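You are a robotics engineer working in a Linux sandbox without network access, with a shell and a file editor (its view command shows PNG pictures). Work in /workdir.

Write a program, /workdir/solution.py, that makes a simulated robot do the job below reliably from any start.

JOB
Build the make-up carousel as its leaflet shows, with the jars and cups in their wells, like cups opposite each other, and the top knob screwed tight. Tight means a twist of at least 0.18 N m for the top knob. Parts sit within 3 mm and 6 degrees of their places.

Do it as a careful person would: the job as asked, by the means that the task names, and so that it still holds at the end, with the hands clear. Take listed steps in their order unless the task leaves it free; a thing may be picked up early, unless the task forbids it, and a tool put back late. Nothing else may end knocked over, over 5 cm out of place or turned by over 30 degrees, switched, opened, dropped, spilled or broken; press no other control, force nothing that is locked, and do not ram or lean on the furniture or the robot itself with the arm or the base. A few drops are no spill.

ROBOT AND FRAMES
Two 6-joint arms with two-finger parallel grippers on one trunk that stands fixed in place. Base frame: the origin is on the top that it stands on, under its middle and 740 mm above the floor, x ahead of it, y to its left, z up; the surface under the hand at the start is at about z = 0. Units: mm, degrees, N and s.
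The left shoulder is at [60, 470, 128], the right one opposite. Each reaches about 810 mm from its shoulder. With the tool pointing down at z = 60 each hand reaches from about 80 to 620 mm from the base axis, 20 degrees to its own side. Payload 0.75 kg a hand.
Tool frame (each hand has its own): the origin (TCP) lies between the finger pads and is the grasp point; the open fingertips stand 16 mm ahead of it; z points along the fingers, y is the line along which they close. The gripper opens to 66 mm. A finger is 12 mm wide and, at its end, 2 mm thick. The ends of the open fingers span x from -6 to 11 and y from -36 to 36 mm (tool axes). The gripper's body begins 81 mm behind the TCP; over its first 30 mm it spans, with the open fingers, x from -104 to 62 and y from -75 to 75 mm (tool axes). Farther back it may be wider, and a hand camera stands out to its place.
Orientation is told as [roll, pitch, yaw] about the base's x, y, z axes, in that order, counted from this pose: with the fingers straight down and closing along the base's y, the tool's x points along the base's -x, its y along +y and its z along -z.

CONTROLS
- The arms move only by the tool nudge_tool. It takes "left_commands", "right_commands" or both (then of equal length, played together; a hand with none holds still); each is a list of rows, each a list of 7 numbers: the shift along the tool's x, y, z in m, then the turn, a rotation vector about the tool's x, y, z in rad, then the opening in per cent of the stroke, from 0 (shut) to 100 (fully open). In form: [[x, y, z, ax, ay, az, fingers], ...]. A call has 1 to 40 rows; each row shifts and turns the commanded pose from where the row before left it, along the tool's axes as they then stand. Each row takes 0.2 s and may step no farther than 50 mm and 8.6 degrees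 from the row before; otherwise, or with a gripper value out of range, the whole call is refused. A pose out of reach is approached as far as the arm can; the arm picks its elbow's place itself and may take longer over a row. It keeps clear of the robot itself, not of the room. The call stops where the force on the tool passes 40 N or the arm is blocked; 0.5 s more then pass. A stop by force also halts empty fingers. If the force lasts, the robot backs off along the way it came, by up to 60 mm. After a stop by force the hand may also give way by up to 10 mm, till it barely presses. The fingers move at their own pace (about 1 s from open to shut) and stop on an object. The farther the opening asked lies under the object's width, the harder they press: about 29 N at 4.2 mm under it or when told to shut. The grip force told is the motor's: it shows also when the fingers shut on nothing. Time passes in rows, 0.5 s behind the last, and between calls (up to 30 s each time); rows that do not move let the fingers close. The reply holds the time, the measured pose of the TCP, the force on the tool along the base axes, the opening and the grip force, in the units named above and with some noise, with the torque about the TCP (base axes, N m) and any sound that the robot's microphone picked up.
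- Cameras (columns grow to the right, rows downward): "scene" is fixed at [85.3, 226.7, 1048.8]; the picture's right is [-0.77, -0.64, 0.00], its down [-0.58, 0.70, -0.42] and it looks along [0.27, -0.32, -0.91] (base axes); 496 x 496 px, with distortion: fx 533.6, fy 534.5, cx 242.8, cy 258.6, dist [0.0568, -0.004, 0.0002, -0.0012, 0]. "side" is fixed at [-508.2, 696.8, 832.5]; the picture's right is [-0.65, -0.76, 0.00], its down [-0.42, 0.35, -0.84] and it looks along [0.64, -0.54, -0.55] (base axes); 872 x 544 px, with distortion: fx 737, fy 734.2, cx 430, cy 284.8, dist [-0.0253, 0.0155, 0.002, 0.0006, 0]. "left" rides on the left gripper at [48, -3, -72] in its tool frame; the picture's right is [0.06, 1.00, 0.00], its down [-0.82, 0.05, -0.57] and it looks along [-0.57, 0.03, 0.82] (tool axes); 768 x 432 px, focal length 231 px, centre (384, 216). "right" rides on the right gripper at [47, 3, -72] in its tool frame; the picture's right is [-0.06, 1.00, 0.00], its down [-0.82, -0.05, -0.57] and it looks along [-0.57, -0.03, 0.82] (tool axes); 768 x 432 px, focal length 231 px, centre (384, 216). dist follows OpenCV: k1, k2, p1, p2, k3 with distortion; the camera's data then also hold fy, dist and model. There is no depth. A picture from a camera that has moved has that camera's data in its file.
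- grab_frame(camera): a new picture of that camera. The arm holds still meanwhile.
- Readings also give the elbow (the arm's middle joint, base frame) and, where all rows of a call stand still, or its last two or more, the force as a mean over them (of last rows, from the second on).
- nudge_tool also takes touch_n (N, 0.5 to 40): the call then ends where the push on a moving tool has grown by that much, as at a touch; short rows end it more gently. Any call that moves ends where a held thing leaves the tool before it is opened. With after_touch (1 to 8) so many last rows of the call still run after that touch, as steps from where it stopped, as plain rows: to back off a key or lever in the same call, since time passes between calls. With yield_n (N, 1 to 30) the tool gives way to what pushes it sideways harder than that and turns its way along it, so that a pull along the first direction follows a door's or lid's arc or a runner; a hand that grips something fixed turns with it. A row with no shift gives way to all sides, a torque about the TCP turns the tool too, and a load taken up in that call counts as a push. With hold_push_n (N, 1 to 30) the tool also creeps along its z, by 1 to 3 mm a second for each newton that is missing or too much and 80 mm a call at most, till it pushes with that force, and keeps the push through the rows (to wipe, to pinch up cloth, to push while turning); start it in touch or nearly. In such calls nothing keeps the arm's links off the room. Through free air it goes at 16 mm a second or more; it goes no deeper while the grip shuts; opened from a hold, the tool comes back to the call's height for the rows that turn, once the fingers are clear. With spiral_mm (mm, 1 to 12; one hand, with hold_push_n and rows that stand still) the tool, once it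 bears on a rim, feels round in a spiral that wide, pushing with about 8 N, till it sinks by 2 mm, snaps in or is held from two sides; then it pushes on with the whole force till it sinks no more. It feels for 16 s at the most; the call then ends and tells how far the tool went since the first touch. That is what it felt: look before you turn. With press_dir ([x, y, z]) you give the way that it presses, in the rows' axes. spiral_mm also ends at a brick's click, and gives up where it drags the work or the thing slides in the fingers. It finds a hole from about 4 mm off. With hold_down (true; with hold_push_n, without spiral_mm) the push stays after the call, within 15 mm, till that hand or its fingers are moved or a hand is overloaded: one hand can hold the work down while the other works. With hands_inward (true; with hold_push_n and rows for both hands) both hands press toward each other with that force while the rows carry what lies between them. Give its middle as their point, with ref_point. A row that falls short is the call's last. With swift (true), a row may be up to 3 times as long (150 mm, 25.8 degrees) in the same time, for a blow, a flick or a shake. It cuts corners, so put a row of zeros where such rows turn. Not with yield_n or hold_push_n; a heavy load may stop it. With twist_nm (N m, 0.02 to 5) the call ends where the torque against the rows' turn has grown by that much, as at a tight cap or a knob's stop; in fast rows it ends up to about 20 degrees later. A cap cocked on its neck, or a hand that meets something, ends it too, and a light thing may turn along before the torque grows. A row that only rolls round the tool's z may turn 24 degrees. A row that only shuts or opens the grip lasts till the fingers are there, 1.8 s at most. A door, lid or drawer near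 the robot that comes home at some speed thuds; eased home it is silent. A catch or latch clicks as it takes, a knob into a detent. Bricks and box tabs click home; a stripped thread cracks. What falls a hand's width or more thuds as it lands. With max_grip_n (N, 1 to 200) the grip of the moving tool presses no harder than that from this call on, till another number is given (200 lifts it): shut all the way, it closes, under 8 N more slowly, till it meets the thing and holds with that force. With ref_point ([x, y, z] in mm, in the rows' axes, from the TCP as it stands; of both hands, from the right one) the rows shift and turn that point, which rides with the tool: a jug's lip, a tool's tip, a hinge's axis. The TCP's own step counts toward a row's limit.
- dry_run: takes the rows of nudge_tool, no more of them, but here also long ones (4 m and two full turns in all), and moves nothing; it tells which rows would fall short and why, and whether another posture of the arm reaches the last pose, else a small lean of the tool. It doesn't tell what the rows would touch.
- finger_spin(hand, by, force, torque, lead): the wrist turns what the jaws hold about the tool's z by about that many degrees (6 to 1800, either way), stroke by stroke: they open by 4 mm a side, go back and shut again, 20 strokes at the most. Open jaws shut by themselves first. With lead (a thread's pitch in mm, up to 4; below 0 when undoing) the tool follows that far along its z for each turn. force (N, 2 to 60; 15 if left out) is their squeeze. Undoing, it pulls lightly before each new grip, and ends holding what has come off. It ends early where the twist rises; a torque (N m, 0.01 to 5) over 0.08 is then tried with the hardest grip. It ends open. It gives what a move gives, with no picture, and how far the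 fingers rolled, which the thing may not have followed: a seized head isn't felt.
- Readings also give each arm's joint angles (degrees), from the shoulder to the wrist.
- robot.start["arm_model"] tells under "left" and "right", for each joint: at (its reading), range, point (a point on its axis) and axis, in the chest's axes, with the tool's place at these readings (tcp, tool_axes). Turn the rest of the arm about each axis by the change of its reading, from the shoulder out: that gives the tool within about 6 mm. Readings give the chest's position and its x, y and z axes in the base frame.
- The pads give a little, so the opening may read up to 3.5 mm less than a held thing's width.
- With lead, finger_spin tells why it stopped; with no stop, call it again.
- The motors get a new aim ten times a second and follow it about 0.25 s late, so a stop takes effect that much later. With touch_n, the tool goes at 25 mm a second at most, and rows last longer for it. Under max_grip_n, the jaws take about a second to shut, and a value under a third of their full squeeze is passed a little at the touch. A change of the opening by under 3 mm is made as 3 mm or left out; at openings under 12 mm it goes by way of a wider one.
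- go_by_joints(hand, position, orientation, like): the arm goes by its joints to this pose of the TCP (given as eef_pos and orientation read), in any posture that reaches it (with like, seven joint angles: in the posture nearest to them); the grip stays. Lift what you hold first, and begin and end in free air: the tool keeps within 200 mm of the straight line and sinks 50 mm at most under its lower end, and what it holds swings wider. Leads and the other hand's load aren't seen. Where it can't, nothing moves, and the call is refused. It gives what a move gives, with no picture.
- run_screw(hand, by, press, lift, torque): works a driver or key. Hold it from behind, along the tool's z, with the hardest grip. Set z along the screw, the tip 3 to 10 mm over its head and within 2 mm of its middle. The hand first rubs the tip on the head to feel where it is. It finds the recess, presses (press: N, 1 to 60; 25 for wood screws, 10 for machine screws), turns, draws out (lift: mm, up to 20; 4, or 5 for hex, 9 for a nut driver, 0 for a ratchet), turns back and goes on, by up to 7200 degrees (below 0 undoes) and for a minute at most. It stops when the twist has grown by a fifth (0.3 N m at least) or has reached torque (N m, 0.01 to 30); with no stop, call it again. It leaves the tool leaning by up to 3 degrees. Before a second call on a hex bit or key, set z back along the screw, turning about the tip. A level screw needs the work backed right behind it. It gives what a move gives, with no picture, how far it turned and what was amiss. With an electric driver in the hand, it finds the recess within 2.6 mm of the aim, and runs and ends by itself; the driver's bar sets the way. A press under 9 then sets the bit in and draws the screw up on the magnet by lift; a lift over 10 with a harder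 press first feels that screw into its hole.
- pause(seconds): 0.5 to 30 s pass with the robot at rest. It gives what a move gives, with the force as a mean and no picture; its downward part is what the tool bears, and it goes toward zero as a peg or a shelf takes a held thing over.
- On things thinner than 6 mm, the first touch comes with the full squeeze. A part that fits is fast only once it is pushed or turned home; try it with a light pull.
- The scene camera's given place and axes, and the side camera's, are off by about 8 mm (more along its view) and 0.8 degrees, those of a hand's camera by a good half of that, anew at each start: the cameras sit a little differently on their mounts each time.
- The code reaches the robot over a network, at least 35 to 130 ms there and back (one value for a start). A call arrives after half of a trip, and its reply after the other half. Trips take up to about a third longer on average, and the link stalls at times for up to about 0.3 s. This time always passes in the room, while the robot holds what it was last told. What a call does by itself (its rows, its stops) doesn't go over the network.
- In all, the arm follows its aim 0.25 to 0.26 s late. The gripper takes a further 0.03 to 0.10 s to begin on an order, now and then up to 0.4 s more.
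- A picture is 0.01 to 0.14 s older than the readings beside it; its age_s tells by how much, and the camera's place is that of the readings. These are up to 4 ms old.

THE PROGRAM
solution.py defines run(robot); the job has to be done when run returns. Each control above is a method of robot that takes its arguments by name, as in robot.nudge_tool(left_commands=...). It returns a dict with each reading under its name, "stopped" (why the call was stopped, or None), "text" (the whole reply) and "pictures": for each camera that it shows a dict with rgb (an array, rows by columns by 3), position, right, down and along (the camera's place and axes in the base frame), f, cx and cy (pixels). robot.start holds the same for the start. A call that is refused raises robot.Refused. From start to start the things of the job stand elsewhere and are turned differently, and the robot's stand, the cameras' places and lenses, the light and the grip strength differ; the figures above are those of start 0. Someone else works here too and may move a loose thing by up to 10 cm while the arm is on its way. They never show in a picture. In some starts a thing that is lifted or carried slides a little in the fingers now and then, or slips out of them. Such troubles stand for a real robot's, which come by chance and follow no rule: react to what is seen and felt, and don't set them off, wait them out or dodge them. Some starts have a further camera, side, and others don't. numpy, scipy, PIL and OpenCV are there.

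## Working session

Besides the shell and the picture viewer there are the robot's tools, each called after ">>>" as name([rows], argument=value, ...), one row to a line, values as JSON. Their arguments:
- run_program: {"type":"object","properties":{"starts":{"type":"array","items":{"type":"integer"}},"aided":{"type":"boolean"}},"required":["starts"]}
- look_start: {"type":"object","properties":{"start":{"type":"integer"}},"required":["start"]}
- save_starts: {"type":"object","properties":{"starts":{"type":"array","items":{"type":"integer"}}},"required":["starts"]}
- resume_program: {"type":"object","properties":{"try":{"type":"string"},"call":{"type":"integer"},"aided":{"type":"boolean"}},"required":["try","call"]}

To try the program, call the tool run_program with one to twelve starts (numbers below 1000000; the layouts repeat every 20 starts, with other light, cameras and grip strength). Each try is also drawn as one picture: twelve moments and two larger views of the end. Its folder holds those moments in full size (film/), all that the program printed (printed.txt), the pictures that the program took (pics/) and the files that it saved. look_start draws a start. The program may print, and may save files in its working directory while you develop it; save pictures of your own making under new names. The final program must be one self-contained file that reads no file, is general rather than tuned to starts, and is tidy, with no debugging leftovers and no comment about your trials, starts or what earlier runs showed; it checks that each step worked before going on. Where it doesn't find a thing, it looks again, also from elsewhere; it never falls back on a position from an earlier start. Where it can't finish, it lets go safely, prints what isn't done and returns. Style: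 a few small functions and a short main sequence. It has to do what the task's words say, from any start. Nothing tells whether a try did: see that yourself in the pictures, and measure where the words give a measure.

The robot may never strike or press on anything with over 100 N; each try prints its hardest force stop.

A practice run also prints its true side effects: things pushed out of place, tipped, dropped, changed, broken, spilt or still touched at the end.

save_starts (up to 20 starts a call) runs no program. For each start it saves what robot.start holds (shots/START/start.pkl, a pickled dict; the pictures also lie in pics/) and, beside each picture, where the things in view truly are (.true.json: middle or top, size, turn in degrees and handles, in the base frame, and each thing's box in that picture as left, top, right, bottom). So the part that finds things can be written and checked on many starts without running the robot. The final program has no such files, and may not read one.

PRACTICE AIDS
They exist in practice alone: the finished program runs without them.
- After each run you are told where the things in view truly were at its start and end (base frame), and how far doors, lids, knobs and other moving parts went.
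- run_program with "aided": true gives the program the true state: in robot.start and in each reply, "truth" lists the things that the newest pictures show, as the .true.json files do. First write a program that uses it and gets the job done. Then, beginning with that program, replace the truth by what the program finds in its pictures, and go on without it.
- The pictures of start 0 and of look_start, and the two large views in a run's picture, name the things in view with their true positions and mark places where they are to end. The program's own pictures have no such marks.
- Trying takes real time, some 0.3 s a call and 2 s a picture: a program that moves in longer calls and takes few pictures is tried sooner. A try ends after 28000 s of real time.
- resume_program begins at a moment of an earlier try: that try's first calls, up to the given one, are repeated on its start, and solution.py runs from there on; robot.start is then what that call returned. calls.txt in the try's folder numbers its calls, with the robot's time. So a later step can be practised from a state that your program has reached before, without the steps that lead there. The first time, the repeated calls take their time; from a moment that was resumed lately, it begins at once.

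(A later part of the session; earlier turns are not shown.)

```bash
cd /workdir/dev; cat src/h_handle.py src/i_job.py
```

```text
# ---------------------------------------------------------------- handling a part

APPROACH = 45       # the height from which the hand comes down on a part


def gape(part):
    return min(66, part.width + 24)


def takes(bench, thing, leans):
    """The ways to take hold of the thing: score, arm and grasp (the tool's pose in the thing's frame)."""
    obstacles, ways = bench.obstacles(thing), []
    for arm, grasp in itertools.product(bench.arms, thing.part.grasps(leans)):
        cost = tilt(grasp @ DOWN) / 10 + norm(thing.pose[:3, 3] - arm.pivots[0]) / 500
        grasps = [spin(turn) @ grasp for turn in thing.part.spins]
        ways.append(best((ease(arm, [thing.pose @ grasp, raised(thing.pose @ grasp, APPROACH)], gape(thing.part), obstacles) - cost,
                          arm, grasp) for grasp in grasps))
    return sorted(filter(None, ways), key=lambda way: -way[0])


def transfer(ways, part, paths, obstacles):
    """The best plan to take a part in one of the ways and bring it along one of the paths (lists of its poses):
    score, arm, grasp, the path's number and the part's turn about its own axis."""
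    plan = None
    for score, arm, grasp in ways:
        if plan is None or plan[0] < score - 1:
            plan = best([plan] + [(score + ease(arm, [pose @ spin(turn) @ grasp for pose in path], part.width + 6, obstacles),
                                   arm, grasp, number, turn) for number, path in enumerate(paths) for turn in part.turns])
    return plan


def onto_table(ways, part, goals, obstacles):
    """The best arm, grasp and goal to put a part down, or None."""
    plan = transfer(ways, part, [[goal, raised(goal, APPROACH)] for goal in goals], obstacles)
    return plan and (*plan[1:3], goals[plan[3]] @ spin(plan[4]))


def sight(view, thing):
    """Measures anew where a thing rests; tells whether the view shows it there."""
    level = tilt(thing.pose) < 1
    fit = best_fit([view], thing.part, thing.pose, [4, 4, 1.5] + ([.5, .5, 4] if level else [4, 4, 4]))
    if fit.support > .5 and fit.seen > .3:
        thing.pose = upright(fit.pose, fit.pose[2, 3]) if level else fit.pose
        return True
    return False


def grasp_thing(bench, arm, thing, grasp):
    """Comes down on the thing, watching it, and shuts the fingers on it."""
    part = thing.part
    arm.opening = gape(part)
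    bench.reach(arm, raised(thing.pose @ grasp, APPROACH))
    if not sight(arm.look(), thing):
        raise Trouble(f'the {part.name} is no longer there')
    arm.move(raised(thing.pose @ grasp, 25), 20)
    arm.settle(raised(thing.pose @ grasp, 14), 1.2)
    if not sight(arm.look(), thing):
        raise Trouble(f'the {part.name} is no longer there')
    arm.move(thing.pose @ grasp, 5)
    arm.grip(0, part.squeeze)
    if not arm.grips(part):
        raise Trouble(f'the fingers did not get the {part.name}')


def pick(bench, arm, thing, grasp):
    grasp_thing(bench, arm, thing, grasp)
    arm.part, arm.held = thing.part, inv(arm.pose) @ thing.pose
    bench.loose.remove(thing)
    arm.move(raised(arm.pose, 25), 8)


def sight_held(arm):
    """Measures how the part sits in the fingers. Gives the view, less what the part hides."""
    view = arm.look()
    fit = best_fit([view], arm.part, arm.pose @ arm.held, [2, 2, 2, 3, 3, 1], 2)
    if not arm.grips(arm.part):
        raise Trouble(f'the {arm.part.name} has slipped')
    if fit.support > .5:
        arm.held = inv(arm.pose) @ fit.pose
    view.cover(carried(arm.pose @ arm.held, arm.part.surface()))
    return view


def release(arm, rise):
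    """Lets go and lifts the hand. Gives the thing as it was left."""
    thing = Thing(arm.part, arm.pose @ arm.held)
    arm.grip(arm.width + 9)
    arm.part = None
    arm.move(raised(arm.pose, rise), 15)
    return thing


def set_down(bench, arm, goal):
    """Puts what the arm holds on the table."""
    bench.reach(arm, raised(goal, 12) @ inv(arm.held))
    sight_held(arm)
    arm.move(raised(goal, 5) @ inv(arm.held), 4)
    arm.press = arm.part.weight
    arm.move(raised(goal, -1.5) @ inv(arm.held), 3)
    arm.press = 0
    thing = release(arm, APPROACH + 10)
    thing.pose = frame((*(thing.pose - goal)[:2, 3], 0)) @ goal
    bench.loose.append(thing)
    if not sight(arm.look(), thing):
        raise Trouble(f'the {thing.part.name} does not rest where it was put')
    return thing


def open_places(bench, part):
    """A few roomy places, far apart, to put the part down on."""
    places, space = bench.spots(part.radius + 25)
    chosen = []
    for place in places[np.argsort(norm(places - [340, 0, 0], axis=1) / 8 - np.minimum(space, part.radius + 60))]:
        if len(chosen) < 6 and all(norm(place - other) > 100 for other in chosen):
            chosen.append(place)
    return [frame(place) for place in chosen]


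def rearrange(bench, thing):
    """Moves a thing that cannot be built in from where it is to an open place: upright if a hand can do that,
    else on its side, if possible so that it can be stood up from there."""
    part, places = thing.part, open_places(bench, thing.part)
    lying = [place @ spin(turn) @ part.lying() for place in places for turn in range(0, 360, 45) if tilt(thing.pose) > 45]
    handy = [goal for goal in lying if any(score > -10 for score, _, _ in takes(bench, Thing(part, goal), (-45, 45)))]
    ways = takes(bench, thing, range(-135, 136, 15))
    for goals in places, handy, lying:
        if plan := onto_table(ways, part, goals, bench.obstacles(thing)):
            arm, grasp, goal = plan
            pick(bench, arm, thing, grasp)
            return set_down(bench, arm, goal)
    raise Trouble(f'no hand can get at the {part.name}')


# ---------------------------------------------------------------- the steps of the leaflet

SITE = (160, -20)       # where both arms reach all round the carousel
PRESS = 3               # a part is aimed this much under its seat
TIGHT = 2               # degrees by which the wrist trails its command at a twist of 0.27 N m


def heights(*values):
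    return [frame((0, 0, value)) for value in values]


def around(radius, first, count):
    return [spin(first + 360 / count * i) @ frame((radius, 0, 4)) for i in range(count)]


def descent(entry, end=-PRESS):
    """The way onto the post or into a well that begins this high over the seat."""
    return heights(entry + 5, max(entry - 11, end), end)


# A divider goes in outer end first; the ring slides the last of its way, as the post meets the hand; the knob gets a first turn.
SLOTTING = [frame((0, 0, up), (0, pitch, 0)) for up, pitch in ((29, 14), (17, 14), (11, 9), (4, 3), (-PRESS, 0))]
STROKE = [spin(0), spin(-85), spin(-170)]
# The parts in their order, their seats on the uppermost disc so far, and the way into a seat.
LEAFLET = [(RING, heights(14), descent(152, 64)),
           (LARGE, heights(24), descent(142, 0)),
           (DIVIDER, around(49.7, 0, 4), SLOTTING),
           (JAR, around(56, 45, 4), descent(5.4)),
           (SLEEVE, heights(62), descent(80)),
           (SMALL, heights(78), descent(64)),
           (TALL, around(43, 45, 2), descent(6.3)),
           (LOW, around(43, 135, 2), descent(6.3)),
           (COLLAR, heights(42), descent(22)),
           (KNOB, heights(58), heights(11) + [raised(turn, -PRESS) for turn in STROKE])]


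def loose_one(bench, part):
    things = [thing for thing in bench.loose if thing.part is part]
    if not things:
        raise Trouble(f'no {part.name} is to be seen')
    return min(things, key=lambda thing: norm(thing.pose[:2, 3] - SITE))


def stand_foot(bench):
    """Brings the foot to a place with room for the whole carousel."""
    foot = loose_one(bench, FOOT)
    bench.loose.remove(foot)
    places, _ = bench.spots(LARGE.radius + 5)
    bench.loose.append(foot)
    goals = [frame(place) for place in sorted(places, key=lambda place: norm(place[:2] - SITE))[:1]]
    plan = onto_table(takes(bench, foot, range(-48, 49, 12)), FOOT, goals, bench.obstacles(foot))
    if plan is None:
        raise Trouble('the foot cannot be brought to a free place')
    arm, grasp, goal = plan
    pick(bench, arm, foot, grasp)
    foot = set_down(bench, arm, goal)
    bench.loose.remove(foot)
    bench.built.append(foot)


def turning(bench, thing, grasp, turns):
    """The best arm and grasp to take a built thing through these turns, after their score."""
    obstacles, opening = bench.obstacles(thing), thing.part.width + 12
    tools = [[thing.pose @ turn @ spin(start) @ grasp for turn in turns] for start in range(0, 360, 10)]
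    plan = best((ease(arm, way + [raised(way[-1], APPROACH)], opening, obstacles), arm, inv(thing.pose) @ way[0])
                for arm in bench.arms for way in tools)
    if plan is None:
        raise Trouble(f'no hand can turn the {thing.part.name}')
    return plan


def turn_tier(bench, angle):
    tier = bench.base
    _, arm, grasp = turning(bench, tier, *tier.part.grasps([0]), [spin(0), spin(angle / 2), spin(angle)])
    arm.opening = tier.part.width + 14
    bench.reach(arm, raised(tier.pose @ grasp, 100))
    if not bench.sight_base(arm.look()):
        raise Trouble('the carousel is no longer there')
    arm.move(raised(tier.pose @ grasp, 25), 20)
    arm.settle(raised(tier.pose @ grasp, 15), 1)
    arm.move(tier.pose @ grasp, 5)
    arm.grip(0)
    bench.shift(tier.pose @ spin(angle), bench.upper())
    arm.move(tier.pose @ grasp)
    arm.grip(tier.part.width + 12)
    arm.move(raised(arm.pose, 100), 15)
    if not bench.sight_base(arm.look()):
        raise Trouble('the tier did not turn as meant')


def plan_seating(bench, thing, seats, way):
    """The best plan to bring the thing into one of the seats; the large tier is turned if that brings a seat to hand."""
    ways, base, plans = takes(bench, thing, thing.part.leans), bench.base.pose, []
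    for angle in (0, 45, -45, 90, -90) if ways and thing.part in (DIVIDER, JAR) else [0]:
        bench.shift(base @ spin(angle), bench.upper())
        plan = transfer(ways, thing.part, [[bench.base.pose @ seat @ step for step in way] for seat in seats], bench.obstacles(thing))
        bench.shift(base, bench.upper())
        plans.append(plan and (plan[0] - 4 * (angle != 0), angle, *plan[1:]))
        if plan and plan[0] > ways[0][0] - 5:
            break
    return best(plans)


def insert(bench, arm, seat, way, turn):
    """Takes the held part along the way into its seat; where it is held up, it is lifted and tried a little aside."""
    def tool(step):
        return bench.base.pose @ seat @ step @ spin(turn) @ inv(arm.held)

    def lower(steps):
        for step in steps:
            arm.move(tool(step), 3 if norm(gap(tool(step), arm.pose)[:3]) < 25 else 7)
            if gap(arm.pose, tool(step))[2] > PRESS + 2.5:
                return False
        return True

    bench.reach(arm, raised(tool(way[0]), 7))
    for aside in (0, 0), (0, 0), (1.5, 0), (-1.5, 0), (0, 1.5), (0, -1.5):
        if not bench.sight_base(sight_held(arm)) and not isinstance(arm.part, Disc):
            raise Trouble('the carousel is no longer there')
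        steps = [frame((*aside, 0)) @ step for step in way]
        arm.settle(tool(steps[0]), .5)
        if lower(steps[1:]):
            return
        arm.move(raised(tool(steps[0]), 7), 6)
    raise Trouble(f'the {arm.part.name} does not go into its place')


def check_seat(bench, arm, part, seat):
    """Looks whether the part is in its seat, and books it as built in or as loose."""
    for turn in 0, 40, -80:
        if turn:
            arm.move(raised(nudged(arm.pose, np.r_[0, 0, 0, 0, 0, turn]), max(0, HIGH - arm.pose[2, 3])))
        view = arm.look()
        bench.sight_base(view)
        fit = best_fit([view], part, bench.base.pose @ seat, [2, 2, 3, 5, 5, 4])
        if fit.support > .5:
            if norm(gap(fit.pose, bench.base.pose @ seat)[:3]) < 3 and tilt(fit.pose) < 5:
                height = (bench.base.pose @ seat)[2, 3]
                bench.built.append(Thing(part, upright(fit.pose, height)))
                return True
            bench.loose.append(Thing(part, fit.pose))
            return False
    raise Trouble(f'the {part.name} is not in its place')


def build_in(bench, part, seats, way):
    """Fetches one such part and puts it into a free one of the seats."""
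    seats = [seat for seat in seats if all(norm((bench.base.pose @ seat - thing.pose)[:3, 3]) > 6 for thing in bench.built)]
    for _ in range(6):
        thing = loose_one(bench, part)
        plan = plan_seating(bench, thing, seats, way)
        if plan is None or plan[0] < -25:
            rearrange(bench, thing)
            continue
        _, angle, arm, grasp, number, turn = plan
        if angle:
            turn_tier(bench, angle)
        if isinstance(part, Disc):
            bench.reach(arm, bench.base.pose @ seats[number] @ way[0] @ spin(turn) @ grasp)
            if not bench.sight_base(arm.look()):
                raise Trouble('the carousel is no longer there')
        pick(bench, arm, thing, grasp)
        insert(bench, arm, seats[number], way, turn)
        release(arm, max(55, (way[0] - way[-1])[2, 3] + 10))
        if check_seat(bench, arm, part, seats[number]):
            return
    raise Trouble(f'the {part.name} could not be built in')


def stroke(arm, tool, press):
    """Grips the knob, turns it clockwise while bearing down so that the foot stays, and lets go.
    Gives the most by which the wrist trailed, a measure of the twist."""
    arm.settle(tool, 1)
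    arm.synchronise(arm.aim)
    arm.grip(0)
    if not arm.grips(KNOB):
        raise Trouble('the fingers did not get the top knob')
    q, arm.press = arm.q, press
    roll = np.eye(6)[5] * -np.sign(arm.chain(q)[1][5, 5])
    command, turned, end, most = arm.slack(q)[0], 0, 165, 0
    while turned < end and most < TIGHT:
        angles = turned + (np.array([5, 10, 15]) if most < .8 else np.array([4]))
        arm.play([command + roll * angle for angle in (*angles, angles[-1], angles[-1])])
        turned = angles[-1]
        most = max(most, turned + (command - arm.q) @ roll)
        if most > 1.2:
            end = min(end, turned + 60)
    arm.press = 0
    arm.play([arm.slack(np.where(roll, arm.q, q))[0]] * 3)
    arm.grip(KNOB.width + 10)
    return most


def tighten(bench):
    """Screws the knob down stroke by stroke, till it sits on the collar and bears the twist."""
    knob, hard = bench.built[-1], 0
    _, arm, grasp = turning(bench, knob, pointing((0, 0, 20), 0), STROKE)
    arm.opening = KNOB.width + 10
    bench.reach(arm, raised(knob.pose @ grasp, APPROACH))
    bench.sight_base(arm.look())
    for _ in range(24):
        if not sight(arm.look(), knob):
            raise Trouble('the top knob is not on the post')
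        lag = stroke(arm, knob.pose @ grasp, 7 + 2 * hard)
        hard += lag > 1.2
        if lag >= TIGHT or hard > 2:
            break
    arm.move(raised(arm.pose, APPROACH), 15)
    view = arm.look()
    if lag < .85 * TIGHT or not (bench.sight_base(view) and sight(view, knob)) or (knob.pose - bench.base.pose)[2, 3] > 53.5:
        raise Trouble('the top knob is not tight')


# ---------------------------------------------------------------- the job

def let_go(bench):
    """Puts down whatever is held, and takes both hands clear."""
    for arm in bench.arms:
        arm.press = 0
        if arm.part and arm.grips(arm.part):
            arm.move(raised(arm.pose, max(0, min(HIGH + 30 - arm.pose[2, 3], 150))), 10)
            if plan := onto_table([(0, arm, inv(arm.held))], arm.part, open_places(bench, arm.part), bench.obstacles()):
                set_down(bench, arm, plan[2])
        if arm.opening == 0:
            arm.grip(arm.width + 12)
            arm.part = None
    for arm in sorted(bench.arms, key=lambda arm: abs(arm.pose[1, 3])):
        bench.park(arm)


def persist(bench, step, *details):
    """Does a step; when it fails, clears the hands, looks the table over and tries again."""
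    for attempt in range(6):
        try:
            if attempt or bench.mat is None:
                let_go(bench)
                survey(bench, np.roll([0, 45, -45], attempt // 2))
            return step(bench, *details)
        except Trouble as trouble:
            print(f'Trouble: {trouble}.')
    raise Trouble


def run(robot):
    bench = Bench(robot)
    try:
        persist(bench, stand_foot)
        for part, seats, way in LEAFLET:
            for _ in seats:
                persist(bench, build_in, part, seats, way)
        persist(bench, tighten)
        print('The carousel is built and its knob is tight.')
    except Trouble:
        built = [thing.part for thing in bench.built]
        print('Not done:', *(f'{part.name},' for part in PARTS if built.count(part) < part.count), 'tightening the knob.')
    let_go(bench)
```

```bash
cd /workdir/dev; cat dbg.py; cat dry.py; cat pv.py; cat show.py; ls; ls ../runs | tail -20
```

```text
import pickle, json, time, traceback
np.set_printoptions(suppress=True,precision=1,linewidth=200)
LOG=[]; TAG=['']; CALLS=[0]; CHECK=[]; NOTES=[]; CLOCK=[0]; FITS=[]
def fmt(x):
    if isinstance(x,(float,np.floating)): return '%.2f'%x
    if isinstance(x,np.ndarray): return '['+' '.join('%.1f'%v for v in x.ravel())+']'
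    return str(x)
def say(*a): print(*map(fmt,a),flush=True)
def note(*a): NOTES.append('%d#%d '%(CLOCK[0],CALLS[0])+' '.join(map(fmt,a))); say('!!',NOTES[-1])
class Counted:
    def __init__(s,robot): s.robot=robot; s.start=robot.start; s.Refused=robot.Refused
    def __getattr__(s,n):
        def call(**k):
            CALLS[0]+=1; r=getattr(s.robot,n)(**k); CLOCK[0]=r.get('time',CLOCK[0])
            for l in r.get('text','').split('\n'):
                if any(w in l.lower() for w in ('sound','thud','click','crack')): note('heard',TAG[0],l[:90])
            return r
        return call
def snap(self):
    r=self.robot.grab_frame(camera=self.side); pic=r['pictures'][self.side]
    LOG.append(dict(kind='pic',side=self.side,tag=TAG[0],pic={k:v for k,v in pic.items() if k!='rgb'},call=CALLS[0],q=self.q,width=self.width,errors=self.errors.copy(),white=self.white.copy(),part=self.part and self.part.name,held=self.held,time=self.reply['time'],truth=r.get('truth'),fits=[]))
    v=View(self,pic); v.entry=LOG[-1]; return v
Arm.look=snap
def truth(start,name):
    out={}
    for c in ['scene','side','left','right']:
        try: d=json.load(open(f'/workdir/shots/{start%20}/pics/000_{c}.true.json'))
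        except Exception: continue
        for t in d['things']:
            if t['name']==name: out[tuple(t['centre'])]=t
    return list(out.values())
class Fake:
    def __init__(s,start): s.start=start
    def go_by_joints(s,**k): return s.start
    class Refused(Exception): pass
def wrap(name,owner=None):
    def deco(g):
        f=getattr(owner,name) if owner else globals()[name]
        h=lambda *a,**k: g(f,*a,**k)
        setattr(owner,name,h) if owner else globals().__setitem__(name,h)
    return deco
@wrap('play',Arm)
def _(f,self,commands,**k):
    q0=self.q
    try: f(self,commands,**k)
    finally: LOG.append(dict(kind='move',side=self.side,tag=TAG[0],call=CALLS[0],q0=q0,commands=np.array(commands),q=self.q,time=self.reply['time'],part=self.part and self.part.name,width=self.width,force=self.reply[self.side+'_contact_force']))
@wrap('__init__',Fit)
def _(f,self,views,part,guess,*a,**k):
    f(self,views,part,guess,*a,**k); self.guess=guess; FITS[:]=[self]
@wrap('best_fit')
def _(f,views,part,guess,*a,**k):
    r=f(views,part,guess,*a,**k); r.guess=guess; FITS[:]=[r]; return r
def told(what):
    r=FITS[0]; say('  ',what,'#%d'%getattr(r.view,'entry',{}).get('call',0),gap(r.pose,r.guess),r.support,r.seen)
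    if hasattr(r.view,'entry'): r.view.entry['fits'].append(dict(what=what,part=r.part.name,guess=r.guess,pose=r.pose,support=r.support,seen=r.seen))
@wrap('sight')
def _(f,*a): r=f(*a); told('sight'); return r
@wrap('sight_base',Bench)
def _(f,*a): r=f(*a); told('base'); return r
@wrap('sight_held')
def _(f,arm):
    r=f(arm); told('held %.1f'%arm.width); d=gap(FITS[0].pose,FITS[0].guess)
    if norm(d[:3])>2.5 or norm(d[3:])>5 or FITS[0].support<.5: note('held',arm.part.name,d,FITS[0].support)
    return r
@wrap('check_seat')
def _(f,*a):
    try: r=f(*a)
    finally: told('seated')
    if not r: note('misplaced',a[2].name,gap(FITS[0].pose,FITS[0].guess))
    return r
@wrap('settle',Arm)
def _(f,arm,goal,within):
    n=CALLS[0]; f(arm,goal,within); say('   settle',CALLS[0]-n,gap(arm.pose,goal)[:3])
@wrap('move',Arm)
def _(f,arm,goal,pace=30):
    f(arm,goal,pace)
    if pace<8 and pace!=6: say('   move',gap(arm.pose,goal)[:3],np.array(arm.reply[arm.side+'_contact_force']))
@wrap('grip',Arm)
def _(f,arm,opening,*a):
    f(arm,opening,*a)
    if not opening: say('   grip',arm.width,arm.reply[arm.side+'_grasp_force'])
@wrap('pick')
def _(f,bench,arm,thing,grasp):
    TAG[0]='pick '+thing.part.name; t=thing.pose@grasp; say(' pick',thing.part.name,arm.side,thing.pose[:3,3],'tilt',tilt(thing.pose),'lean',tilt(grasp@DOWN),'yaw',bearing(-t[:,0]),'t',CLOCK[0]); f(bench,arm,thing,grasp); TAG[0]='carry '+thing.part.name
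@wrap('insert')
def _(f,bench,arm,seat,way,turn):
    part=arm.part; TAG[0]='insert '+part.name; t=bench.base.pose@seat@spin(turn)@inv(arm.held); say(' insert',(bench.base.pose@seat)[:3,3],'yaw',bearing(-t[:,0])); n=len(LOG)
    try: f(bench,arm,seat,way,turn)
    finally:
        n=sum(e['kind']=='pic' for e in LOG[n:])
        if n>1: note(part.name,'x%d'%n)
    TAG[0]='placed '+part.name
@wrap('plan_seating')
def _(f,bench,thing,*a):
    t=time.process_time(); r=f(bench,thing,*a); say(' plan',thing.part.name,r and r[0],r and r[1],'cpu',time.process_time()-t); return r
@wrap('turn_tier')
def _(f,bench,angle): TAG[0]='turn'; say(' turn',angle); f(bench,angle)
@wrap('rearrange')
def _(f,bench,thing): note('rearrange',thing.part.name,thing.pose[:3,3],tilt(thing.pose)); f(bench,thing)
@wrap('set_down')
def _(f,bench,arm,goal): TAG[0]='set down'; say(' set down',goal[:3,3]); return f(bench,arm,goal)
@wrap('stroke')
def _(f,*a): TAG[0]='stroke'; r=f(*a); say(' stroke',r,a[1][2,3]); return r
@wrap('calibrate')
def _(f,arms,S):
    r=f(arms,S); say('calibrated',len(S),r)
    for e in LOG:
        if e['kind']=='pic': e['errors']=arms[e['side']=='right'].errors
    return r
@wrap('survey')
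def _(f,bench,yaws):
    TAG[0]='survey'; n=len(LOG); f(bench,yaws); n=sum(e['kind']=='pic' for e in LOG[n:])
    say('survey',n,'pictures',*bench.mat,*['%s(%d,%d,%.0f%s)'%(t.part.name.split()[-1 if t.part in(KNOB,SLEEVE,FOOT,RING,JAR) else 0][:3],*t.pose[:3,3],'/%d'%tilt(t.pose) if tilt(t.pose)>1 else '') for t in bench.loose])
    if len(bench.loose+bench.built)<19 or n not in (12,24): note('survey',n,'lacks',*[p.name for p in PARTS if p.count>sum(t.part is p for t in bench.loose+bench.built)])
@wrap('__init__',Trouble)
def _(f,self,*a):
    f(self,*a)
    if a: note(TAG[0]+':',a[0][:110])
def state(b): return dict(call=CALLS[0],mat=b.mat,fixtures=b.fixtures,loose=[(t.part.name,t.pose) for t in b.loose],built=[(t.part.name,t.pose) for t in b.built],arms=[{k:np.copy(getattr(a,k)) for k in ('errors','bias','white','opening')} for a in b.arms])
NAMED={p.name:p for p in PARTS}
def restore(b,S):
    b.mat,b.fixtures=S['mat'],S['fixtures']; b.loose,b.built=([Thing(NAMED[n],p) for n,p in S[k]] for k in ('loose','built'))
    for a,d in zip(b.arms,S['arms']): a.__dict__.update(d)
RESUME=None
@wrap('persist')
def _(f,bench,step,*a):
    CHECK.append(state(bench))
    if RESUME and len(CHECK)<=RESUME[1]: return
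    if RESUME and len(CHECK)==RESUME[1]+1:
        restore(bench,RESUME[0]['check'][RESUME[1]]); CALLS[0]=RESUME[0]['check'][RESUME[1]]['call']; CHECK[:]=RESUME[0]['check'][:RESUME[1]+1]
        for arm in bench.arms: arm.robot=RESUME[2]; arm.read(RESUME[2].start); arm.synchronise()
    say('STEP',len(CHECK)-1,a[0].name if a else '','call',CALLS[0],'t',CLOCK[0]); return f(bench,step,*a)
def resume(run_name,step):
    global RESUME
    RESUME=[pickle.load(open(f'/workdir/runs/{run_name}/log.pkl','rb')),step]
@wrap('run')
def _(f,robot):
    robot=Counted(robot); start=robot.start
    if RESUME: RESUME.append(robot); start=RESUME[0]['start']; robot=Fake(start)
    try: f(robot)
    except Exception: traceback.print_exc(limit=-6,file=__import__('sys').stdout)
    finally:
        pickle.dump(dict(start=start,log=LOG,check=CHECK,notes=NOTES),open('log.pkl','wb'))
        print('\n'*3+'.'*1200+'\nSUMMARY t',CLOCK[0],'cpu',round(time.process_time()),'steps',len(CHECK)); print('\n'.join(NOTES)[-1500:])
"""kinematic dry run of the whole job with the things of a real survey"""
import sys,os,off
from off import *
G=off.__dict__
class Sure:
    def __init__(s,views,part,guess,*a): s.view,s.part,s.pose,s.guess,s.support,s.seen=views[0],part,guess,guess,1,1; FITS[:]=[s]
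G['Fit']=Sure; G['best_fit']=lambda v,p,g,*a: Sure(v,p,g)
Arm.grips=lambda a,p: True
B=[None]; WORST={}
def fake_survey(bench,yaws):
    B[0]=bench; D=pickle.load(open(f'/workdir/dev/lay/{N}.pkl','rb')); bench.mat=D['mat']; bench.fixtures=fixtures(bench.mat)
    if not bench.built and not bench.loose: bench.loose=[Thing(NAMED[n],p) for n,p in D['loose']]
G['survey']=fake_survey
def fake_stroke(arm,tool,press):
    arm.move(tool); k=B[0].built[-1]; k.pose=raised(k.pose,-3); return 2.1*((k.pose-B[0].base.pose)[2,3]<53)
G['stroke']=fake_stroke
_grip=Arm.grip
def grip(a,o,*k):
    _grip(a,o,*k)
Arm.grip=grip
_put=Kinematic.put
def put(s,k,T):
    _put(s,k,T); b=B[0]
    if b:
        a=b.arms[k=='right']; tool=a.chain(s.q[k]+(s.q[k]-a.slack(s.q[k])[0]))[0]
        near=[t for t in b.loose+b.built if norm((t.pose@frame((0,0,t.part.grip))-tool)[:3,3])<30 and not a.part]
        c=clearance(tool,a.part.width if a.part else a.opening,b.obstacles(near[0] if near else None))
        if c<WORST.get(TAG[0],(2,))[0] and norm(tool[:2,3]-SITE)>25: WORST[TAG[0]]=(round(c,1),tool[:3,3].round())
Kinematic.put=put
G['told']=lambda w:None
_say=say
G['say']=lambda *a: _say(*a) if a[0].strip() in VERB else None
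VERB=sys.argv[1].split(',')
os.chdir('/tmp')
for N in map(int,sys.argv[2:]):
    LOG.clear(); NOTES.clear(); CHECK.clear(); WORST.clear(); B[0]=None; r=Kinematic(N); t=time.time(); print('== layout',N)
    import io,contextlib
    o=io.StringIO()
    with contextlib.redirect_stdout(o): G['run'](r)
    print(o.getvalue().replace('.'*1200,'').replace('\n\n','')); print('dry',round(time.time()-t),'s',WORST)
"""pv.py run call[:half[:scale]] ...: pictures with the logged fits (red: fit, cyan: guess)"""
import sys
from off import *
def pv(run,calls,half=(130,100),s=3,cols=2,outl=True):
    D=load(run); A=arms_of(D['start']); ims=[]
    for c in calls:
        e=[e for e in D['log'] if e['kind']=='pic' and e['call']==c][0]; v=view_of(A,e); items=[]
        for f in e['fits'][-1:]:
            p=NAMED[f['part']]
            items+=[(p.outline(carried(inv(T),v.pose[:3,3])),T) for T in (f['pose'],f['guess'])]
        ctr=middle(p,f['pose']) if e['fits'] else None
        ims.append(draw(v,items*outl,ctr,half,s,mask=False) if ctr is not None and half else draw(v,items*outl,mask=False))
    grid(ims,cols,labels=calls)
if __name__=='__main__':
    a=sys.argv; pv(a[1],[int(x) for x in a[2].split(',')],*[eval(x) for x in a[3:]])
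import pickle,numpy as np,cv2
def load(run):
    import glob
    f=sorted(glob.glob(f'/workdir/runs/{run}*/log.pkl'),key=len)[0]; D=pickle.load(open(f,'rb'))
    P=[e for e in D['log'] if e['kind']=='pic' and 'rgb' not in e['pic']]
    F=sorted((x for x in glob.glob(f[:-7]+'pics/*.png') if '/000_' not in x),key=lambda x:int(x.split('/')[-1].split('_')[0]))
    for e,x in zip(P[::-1],F[::-1]): e['file']=x
    return D
def pics(run,tag=None): return [e for e in load(run)['log'] if e['kind']=='pic' and (tag is None or e['tag']==tag)]
def grid(ims,cols=2,out='/tmp/m.png',labels=None):
    h=max(i.shape[0] for i in ims);w=max(i.shape[1] for i in ims)
    W=np.zeros((h*((len(ims)+cols-1)//cols),w*cols,3),np.uint8)
    for j,i in enumerate(ims):
        i=np.ascontiguousarray(i)
        if i.ndim==2: i=np.dstack([i]*3)
        if labels: cv2.putText(i,str(labels[j]),(3,14),0,.5,(255,255,0),1,cv2.LINE_AA)
        W[(j//cols)*h:(j//cols)*h+i.shape[0],(j%cols)*w:(j%cols)*w+i.shape[1]]=i
    cv2.imwrite(out,W[:,:,::-1])
def zoom(im,c,half,s):
    hx,hy=(half,half) if np.isscalar(half) else half
    M=np.array([[s,0,-(c[0]-hx)*s],[0,s,-(c[1]-hy)*s]],float)
    return cv2.warpAffine(im,M,(int(2*hx*s),int(2*hy*s)),flags=cv2.INTER_CUBIC)
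def scatter(sets,size=(330,300),lim=None,title=''):
    im=np.full((size[1],size[0],3),255,np.uint8); A=np.vstack([s for s in sets if len(s)])
    lo,hi=(A.min(0),A.max(0)) if lim is None else map(np.array,lim); f=lambda p:(int(10+(p[0]-lo[0])/(hi[0]-lo[0]+1e-9)*(size[0]-20)),int(size[1]-10-(p[1]-lo[1])/(hi[1]-lo[1]+1e-9)*(size[1]-20)))
    cv2.line(im,f((0,lo[1])),f((0,hi[1])),(180,180,180)); cv2.line(im,f((lo[0],0)),f((hi[0],0)),(180,180,180))
    for s,c in zip(sets,[(255,0,0),(0,140,0),(0,0,255),(200,0,200),(0,0,0)]):
        for p in s: cv2.circle(im,f(p),2,c,-1)
    cv2.putText(im,f'{title} x[{lo[0]:.2f},{hi[0]:.2f}] y[{lo[1]:.2f},{hi[1]:.2f}]',(3,14),0,.42,(0,0,0),1,cv2.LINE_AA); return im
cal0.py
dbg.py
dbg_old.py
dry.py
e1.py
e2.py
e3.py
e4.py
e5.py
e6.py
e7.py
e8.py
err0.pkl
err1.pkl
err2.pkl
fr.py
fr2.py
fr3.py
lay
lib0.py
lib1.py
lib2.py
lib3.py
mk.sh
mklay.py
mont.py
off.py
poses_large.pkl
poses_small.pkl
poses_small2.pkl
pv.py
show.py
src
src_bak1
sv.py
t1.py
t10.py
t11.py
t12.py
t13.py
t14.py
t15.py
t16.py
t2.py
t3.py
t4.py
t5.py
t6.py
t7.py
t8.py
t9.py
vis0.py
015_start1
016_start1
017_start1
018_start1
019_start1
020_start1
021_start3
021_start5
021_start6
021_start7
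022_start0
022_start13
022_start16
022_start18
022_start2
022_start6
022_start7
023_start1
023_start2
024_start2
```

```bash
cd /workdir/dev; cat off.py; cat e8.py; cat ../runs/024_start2/printed.txt | head -80; head -60 ../runs/023_start2/printed.txt
```

```text
"""offline use of the sources"""
import glob
from scipy.optimize import least_squares
from show import load,grid,zoom
for f in sorted(glob.glob('/workdir/dev/src/*.py')): exec(compile(open(f).read(),f,'exec'))
exec(open('/workdir/dev/dbg.py').read())
def arms_of(start): return {s:Arm(Fake(start),s) for s in ('left','right')}
def view_of(arms,e,errors=True):
    if "rgb" not in e["pic"]: e=dict(e,pic=dict(e["pic"],rgb=cv2.imread(e["file"])[...,::-1]))
    if "white" in e: arms[e["side"]].white=e["white"]
    a=arms[e['side']]; a.q=e['q']; a.width=e.get('width',e.get('w'))
    if errors and 'errors' in e and len(e['errors'])==len(a.errors): a.errors=e['errors']
    return View(a,e['pic'])
def draw(v,items=(),c=None,half=None,s=1,mask=True,gain=1):
    im=np.clip(v.rgb*gain,0,255).astype(np.uint8)
    if c is None: c,half=(384,216),(384,216)
    elif len(c)==3: c=v.project(np.array(c,float))
    hx,hy=(half,half) if np.isscalar(half) else half
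    if mask: im[cv2.morphologyEx(v.free,cv2.MORPH_GRADIENT,np.ones((2,2)))>0]=(0,255,0)
    im=zoom(im,c,half,s)
    for (o,T),col in zip(items,itertools.cycle([(255,0,0),(0,255,255),(255,255,0),(255,0,255)])):
        for u in (v.project(carried(T,o[:,:3]))-[c[0]-hx,c[1]-hy])*s:
            if abs(u).max()<5000: cv2.circle(im,tuple(int(x) for x in np.round(u*8)),7,col,-1,cv2.LINE_AA,3)
    return im
class Kinematic:
    """robot stand-in: follows commands exactly, shows the start pictures"""
    class Refused(Exception): pass
    def __init__(s,n):
        s.start=pickle.load(open(f'/workdir/shots/{n}/start.pkl','rb')); s.r=dict(s.start); s.a=arms_of(s.start); s.T={k:a.reading for k,a in s.a.items()}; s.q={k:a.q for k,a in s.a.items()}; s.calls=0
    def put(s,k,T):
        a=s.a[k]; a.limits=np.array(s.start['arm_model'][k]['range'])[JOINTS].T; q=a.nearest(T,s.q[k])
        if norm(gap(T,a.chain(q)[0]))>1: print('cannot follow',k,T[:3,3],q)
        s.T[k]=T; s.q[k]=q; q=q+(q-a.slack(q)[0]); T=a.chain(q)[0]
        s.r=dict(s.r); s.r[k+'_eef_pos']=T[:3,3]; s.r[k+'_orientation']=Rotation.from_matrix((T@DOWN)[:3,:3]).as_euler('xyz',degrees=True); s.r[k+'_joint angles']=list(np.insert(q,2,0))
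    def go_by_joints(s,hand,position,orientation,like):
        s.put(hand,frame(position,Rotation.from_euler('xyz',orientation,degrees=True).as_rotvec(degrees=True))@DOWN); return s.r
    def nudge_tool(s,left_commands=None,right_commands=None,**kw):
        s.calls+=1
        for k,rows in (('left',left_commands),('right',right_commands)):
            for r in rows or []:
                assert norm(r[:3])<.05 and np.degrees(norm(r[3:6]))<8.6 or not any(r[:5]) and abs(np.degrees(r[5]))<24,r
                s.put(k,s.T[k]@frame(np.array(r[:3])*1000,np.degrees(r[3:6]))); s.r['time']+=.2
        s.r['time']+=.5
        for k,rows in (('left',left_commands),('right',right_commands)):
            if rows: s.r[k+'_grip_width']=rows[-1][6]*.66
        return s.r
    def finger_spin(s,**k): return dict(s.r,stopped='x',text='')
    def grab_frame(s,camera): return dict(pictures={camera:s.start['pictures'][camera]})
def measure(V,model,x,reaches=(6,4,2,1.5,1.5),faint=.03):
    """multi-view fit of model(x)->outline in world coordinates"""
    x=np.array(x,float); I=np.eye(4)
    for reach in reaches:
        O=model(x); obs=[]
        for v in V:
            n,d,st=v.edges(O,I,reach); ok=st>faint; obs.append((v,ok,n[ok],(v.project(O[:,:3])+d[:,None]*n)[ok]))
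        def res(x):
            O=model(x); return np.concatenate([((v.project(O[ok,:3])-m)*n).sum(1) for v,ok,n,m in obs])
        o=least_squares(res,x,loss='cauchy',f_scale=max(.3,reach/5)); x=o.x
    return x,np.median(abs(o.fun)).round(2),len(o.fun)
def line(a,b,sign,count=12):
    a,b=np.array(a,float),np.array(b,float); t=(np.arange(count)+.5)/count
    return np.c_[a+t[:,None]*(b-a),np.tile((b-a)/norm(b-a),(count,1)),np.full(count,sign)]
def mosaic(V,z=20,res=.8,xr=(60,600),yr=(-560,520)):
    X,Y=np.meshgrid(np.arange(xr[1],xr[0],-res),np.arange(yr[1],yr[0],-res),indexing='ij'); P=np.stack([X,Y,X*0+z],-1)
    best=np.zeros(X.shape); out=np.zeros(P.shape,np.uint8)
    for v in V:
        u=v.project(P); d=P-v.pose[:3,3]; w=(-d[...,2]/norm(d,axis=2))**3/norm(d,axis=2)*v.shows(u); m=w>best
        out[m]=np.clip(v.sample(u),0,255)[m]; best=np.maximum(best,w)
    for x in range(100,xr[1],100): out[int((xr[1]-x)/res),::6]=(255,0,0); cv2.putText(out,str(x),(0,int((xr[1]-x)/res)),0,.4,(255,255,0))
    for y in range(-500,yr[1],100): out[::6,int((yr[1]-y)/res)]=(255,0,0); cv2.putText(out,str(y),(int((yr[1]-y)/res),12),0,.4,(255,255,0))
    return out
def run(robot):
    D=pickle.load(open('/workdir/runs/023_start2/log.pkl','rb')); a=Arm(Fake(D['start']),'left'); a.robot=robot; a.read(robot.start)
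    e=[e for e in D['log'] if e['kind']=='pic' and e['side']=='left' and e['call']<88][-1]; a.errors=e['errors']; a.part=FOOT; a.opening=0; a.synchronise()
    def go(T,pace,name):
        try: Arm.follow(a,a.line(T,pace)); print(name,pace,'ok',a.q,a.reply['left_contact_force'])
        except Trouble as t: print(name,pace,'STOP',a.q,a.reply['left_contact_force']); Arm.follow(a,a.line(T,6))
    far,near=pointing((414,33,205),-60,12),pointing((250,0,205),-70,12)
    go(far,8,'up')
    for pace in (10,15,20,28,28): go(near,pace,'in'); go(far,pace,'out')
    far=pointing((450,0,205),-60,24); near=pointing((250,0,205),-70,24); go(far,8,'far')
    for pace in (10,15,20,28): go(near,pace,'in'); go(far,pace,'out')
    far=pointing((425,20,205),-60,0); near=pointing((250,0,205),-70,0); go(far,8,'far')
    for pace in (10,15,20,28): go(near,pace,'in'); go(far,pace,'out')
up 8 ok [49.6 36.7 39.1  4.4 91.6 -9.3] [-3.7, 4.0, -8.5]
!! 0#0 : the left arm was stopped: stopped in row 6 (left hand): the arm was blocked; the commanded pose is now the mea
in 10 STOP [53.6 36.2 50.3  4.  86.2 -7.5] [-1.1, 1.8, -8.2]
out 10 ok [49.7 37.6 39.   4.5 91.6 -9.2] [0.3, -0.3, -7.2]
!! 0#0 : the left arm was stopped: stopped in row 5 (left hand): the arm was blocked; the commanded pose is now the mea
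in 15 STOP [54.6 36.4 51.2  4.  85.7 -7.4] [2.3, -2.4, -6.9]
out 15 ok [49.6 37.2 39.1  4.5 91.2 -9.5] [3.5, -5.7, -3.7]
!! 0#0 : the left arm was stopped: stopped in row 5 (left hand): the arm was blocked; the commanded pose is now the mea
in 20 STOP [54.8 36.1 51.9  4.  85.6 -7.4] [-1.3, 2.6, -7.9]
out 20 ok [49.5 37.1 38.7  4.6 91.7 -9.3] [5.1, -4.9, -3.4]
!! 0#0 : the left arm was stopped: stopped in row 4 (left hand): the arm was blocked; the commanded pose is now the mea
in 28 STOP [55.1 36.3 52.2  4.3 85.1 -7.6] [4.1, -5.4, -5.6]
out 28 ok [49.5 37.5 37.8  4.5 92.1 -9.3] [4.2, -5.3, -4.2]
!! 0#0 : the left arm was stopped: stopped in row 4 (left hand): the arm was blocked; the commanded pose is now the mea
in 28 STOP [54.1 37.1 50.8  4.1 86.  -7.9] [-2.0, 3.7, -7.8]
!! 0#0 : the left arm was stopped: stopped in row 15 (left hand): the arm was blocked; the commanded pose is now the me
Traceback (most recent call last):
  File "solution.py", line 1420, in go
    try: Arm.follow(a,a.line(T,pace)); print(name,pace,'ok',a.q,a.reply['left_contact_force'])
         ~~~~~~~~~~^^^^^^^^^^^^^^^^^^
  File "solution.py", line 211, in follow
    self.play(commands + commands[-1:] * dwell + [middle])
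    ~~~~~~~~~^^^^^^^^^^^^^^^^^^^^^^^^^^^^^^^^^^^^^^^^^^^^^
  File "solution.py", line 1310, in <lambda>
    h=lambda *a,**k: g(f,*a,**k)
                     ~^^^^^^^^^^
  File "solution.py", line 1316, in _
    try: f(self,commands,**k)
         ~^^^^^^^^^^^^^^^^^^^
  File "solution.py", line 188, in play
    raise Trouble(f'the {self.side} arm was stopped: {reason}')
<run_path>.Trouble: the left arm was stopped: stopped in row 4 (left hand): the arm was blocked; the commanded pose is now the measured one

During handling of the above exception, another exception occurred:

Traceback (most recent call last):
  File "solution.py", line 1424, in run
    for pace in (10,15,20,28,28): go(near,pace,'in'); go(far,pace,'out')
                                  ~~^^^^^^^^^^^^^^^^
  File "solution.py", line 1421, in go
    except Trouble as t: print(name,pace,'STOP',a.q,a.reply['left_contact_force']); Arm.follow(a,a.line(T,6))
                                                                                    ~~~~~~~~~~^^^^^^^^^^^^^^^
  File "solution.py", line 211, in follow
    self.play(commands + commands[-1:] * dwell + [middle])
    ~~~~~~~~~^^^^^^^^^^^^^^^^^^^^^^^^^^^^^^^^^^^^^^^^^^^^^
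  File "solution.py", line 1310, in <lambda>
    h=lambda *a,**k: g(f,*a,**k)
                     ~^^^^^^^^^^
  File "solution.py", line 1316, in _
    try: f(self,commands,**k)
         ~^^^^^^^^^^^^^^^^^^^
  File "solution.py", line 188, in play
    raise Trouble(f'the {self.side} arm was stopped: {reason}')
<run_path>.Trouble: the left arm was stopped: stopped in row 15 (left hand): the arm was blocked; the commanded pose is now the measured one
STEP 0  call 2 t 1.70
calibrated 22 0.44
survey 24 pictures [247.5 -397.5] [526.5 436.5] lar(424,243,8) sma(442,-180,8) foo(413,40,8) div(504,-329,11) div(459,-330,11) div(369,-330,11) div(414,-330,11) rin(179,252,0) tal(260,-309,8) tal(374,-74,8) low(336,-180,8) low(119,-250,0) jar(279,187,8) jar(304,-60,8) jar(279,277,8) kno(290,18,8) sle(438,422,8) col(272,107,8) jar(229,389,16/91)
 pick foot left [413.1 40.6 8.0] tilt 0.00 lean 12.00 yaw -60.00 t 145.70
   sight #81 [0.1 -0.6 0.2 0.1 0.1 -0.0] 0.96 0.70
   settle 1 [0.1 0.1 0.7]
   sight #84 [-0.3 0.0 -0.2 0.1 0.1 0.0] 0.96 0.71
   move [0.5 0.2 0.3] [-0.4 1.2 -0.6]
   grip 7.50 33.50
 set down [162.0 -24.0 0.0]
!! 203#89 set down: the left arm was stopped: stopped in row 7 (left hand): the force on the tool passed its limit at 40 N (the re
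Trouble: the left arm was stopped: stopped in row 7 (left hand): the force on the tool passed its limit at 40 N (the readings are from after the stop); the commanded pose is now the measured one.
 set down [162.0 -96.0 0.0]
   held 7.5 #94 [0.6 -0.4 0.3 -0.2 0.9 0.0] 0.95 0.59
   move [1.9 -2.7 -3.1] [0.2 -1.0 -7.6]
   move [2.8 -1.3 2.4] [1.0 -4.0 -2.3]
   sight #99 [-2.2 2.3 -0.8 0.0 0.1 -0.0] 0.87 0.61
survey 12 pictures [247.5 -397.5] [526.5 436.5] lar(424,243,8) sma(442,-180,8) foo(164,-95,0) div(459,-330,11) div(414,-330,11) div(369,-331,11) div(504,-330,11) rin(178,252,0) tal(261,-309,8) tal(374,-75,8) low(336,-180,8) low(120,-251,0) jar(279,186,8) jar(279,277,8) jar(304,-61,8) kno(290,18,8) sle(438,422,8) col(272,106,8) jar(229,389,16/91)
 pick foot right [164.6 -95.7 0.0] tilt 0.00 lean 0.00 yaw 80.00 t 271.70
   sight #137 [-0.3 0.2 -1.2 -0.0 0.2 0.0] 0.85 0.99
   settle 1 [-0.4 0.6 0.2]
   sight #140 [0.6 0.4 0.5 -0.1 0.2 0.0] 0.88 0.88
   move [-1.3 -0.1 0.7] [0.2 -0.8 -1.2]
   grip 7.50 32.90
 set down [162.0 -24.0 0.0]
   held 7.5 #147 [0.2 -0.5 0.2 -0.8 0.6 -0.0] 0.90 0.74
   move [0.6 0.9 0.6] [0.3 1.7 -5.8]
   move [1.7 0.5 0.7] [-0.9 -1.9 -3.9]
   sight #152 [-1.7 -2.6 -1.1 -0.0 0.1 0.0] 0.80 1.00
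STEP 1 bearing ring call 152 t 319.90
 plan bearing ring -1.01 0 cpu 1.04
 pick bearing ring left [178.7 252.1 0.0] tilt 0.00 lean 0.00 yaw -60.00 t 319.90
   sight #159 [0.7 -0.6 -1.0 0.0 -0.0 0.0] 0.80 1.00
   settle 1 [0.5 -0.1 -0.6]
   sight #162 [0.0 -0.5 -0.2 0.0 0.1 0.0] 0.78 1.00
   move [0.3 0.1 0.5] [-1.0 1.7 0.3]
   grip 45.40 33.70
!! 343#164 pick bearing ring: the fingers did not get the bearing ring
Trouble: the fingers did not get the bearing ring.
   base #172 [-0.8 -1.3 0.4 0.2 0.1 -0.0] 0.99 0.50
survey 12 pictures [247.5 -397.5] [526.5 436.5] lar(425,243,8) sma(442,-181,8) div(414,-331,11) div(459,-330,11) div(369,-331,11) rin(180,252,0) tal(261,-310,8) tal(374,-76,8) low(119,-250,0) low(336,-181,8) jar(279,277,8) jar(279,187,8) jar(303,-61,8) kno(290,18,8) sle(438,421,8) col(272,107,8) div(463,-338,17/88) jar(229,389,16/91)
 plan bearing ring -1.01 0 cpu 1.05
 pick bearing ring left [180.0 252.3 0.0] tilt 0.00 lean 0.00 yaw -60.01 t 393.30
   sight #206 [0.4 -0.8 -1.2 0.1 0.0 0.0] 0.83 1.00
   settle 1 [0.8 -0.7 -0.5]
   sight #209 [-0.2 -0.1 -0.0 -0.0 -0.0 -0.0] 0.80 1.00
   move [0.2 -0.4 0.8] [0.6 -0.5 0.5]
   grip 45.40 32.40
!! 429#211 pick bearing ring: the fingers did not get the bearing ring
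Trouble: the fingers did not get the bearing ring.
   base #219 [0.0 0.0 0.0 0.0 0.0 0.0] 0.00 0.00
   base #221 [-0.1 0.2 -0.4 -0.3 0.1 -0.0] 0.91 0.71
survey 12 pictures [247.5 -397.5] [526.5 436.5] lar(424,243,8) sma(442,-180,8) div(369,-330,11) div(414,-330,11) div(459,-330,11) rin(179,252,0) tal(374,-75,8) tal(260,-310,8) low(336,-180,8) low(119,-249,0) jar(279,277,8) jar(279,186,8) jar(304,-61,8) kno(290,18,8) sle(438,422,8) col(272,106,8) div(479,-320,11/79) jar(228,388,20/90)
 plan bearing ring -1.01 0 cpu 0.99
 pick bearing ring left [179.2 252.5 0.0] tilt 0.00 lean 0.00 yaw -59.99 t 483.30
   sight #253 [0.5 -0.8 -1.2 0.0 -0.0 -0.0] 0.83 1.00
   settle 1 [-0.1 0.7 0.5]
   sight #256 [0.1 0.0 -0.1 0.1 0.1 0.0] 0.83 1.00
   move [-0.4 1.3 0.5] [-0.4 1.6 -0.5]
   grip 45.20 32.70
```

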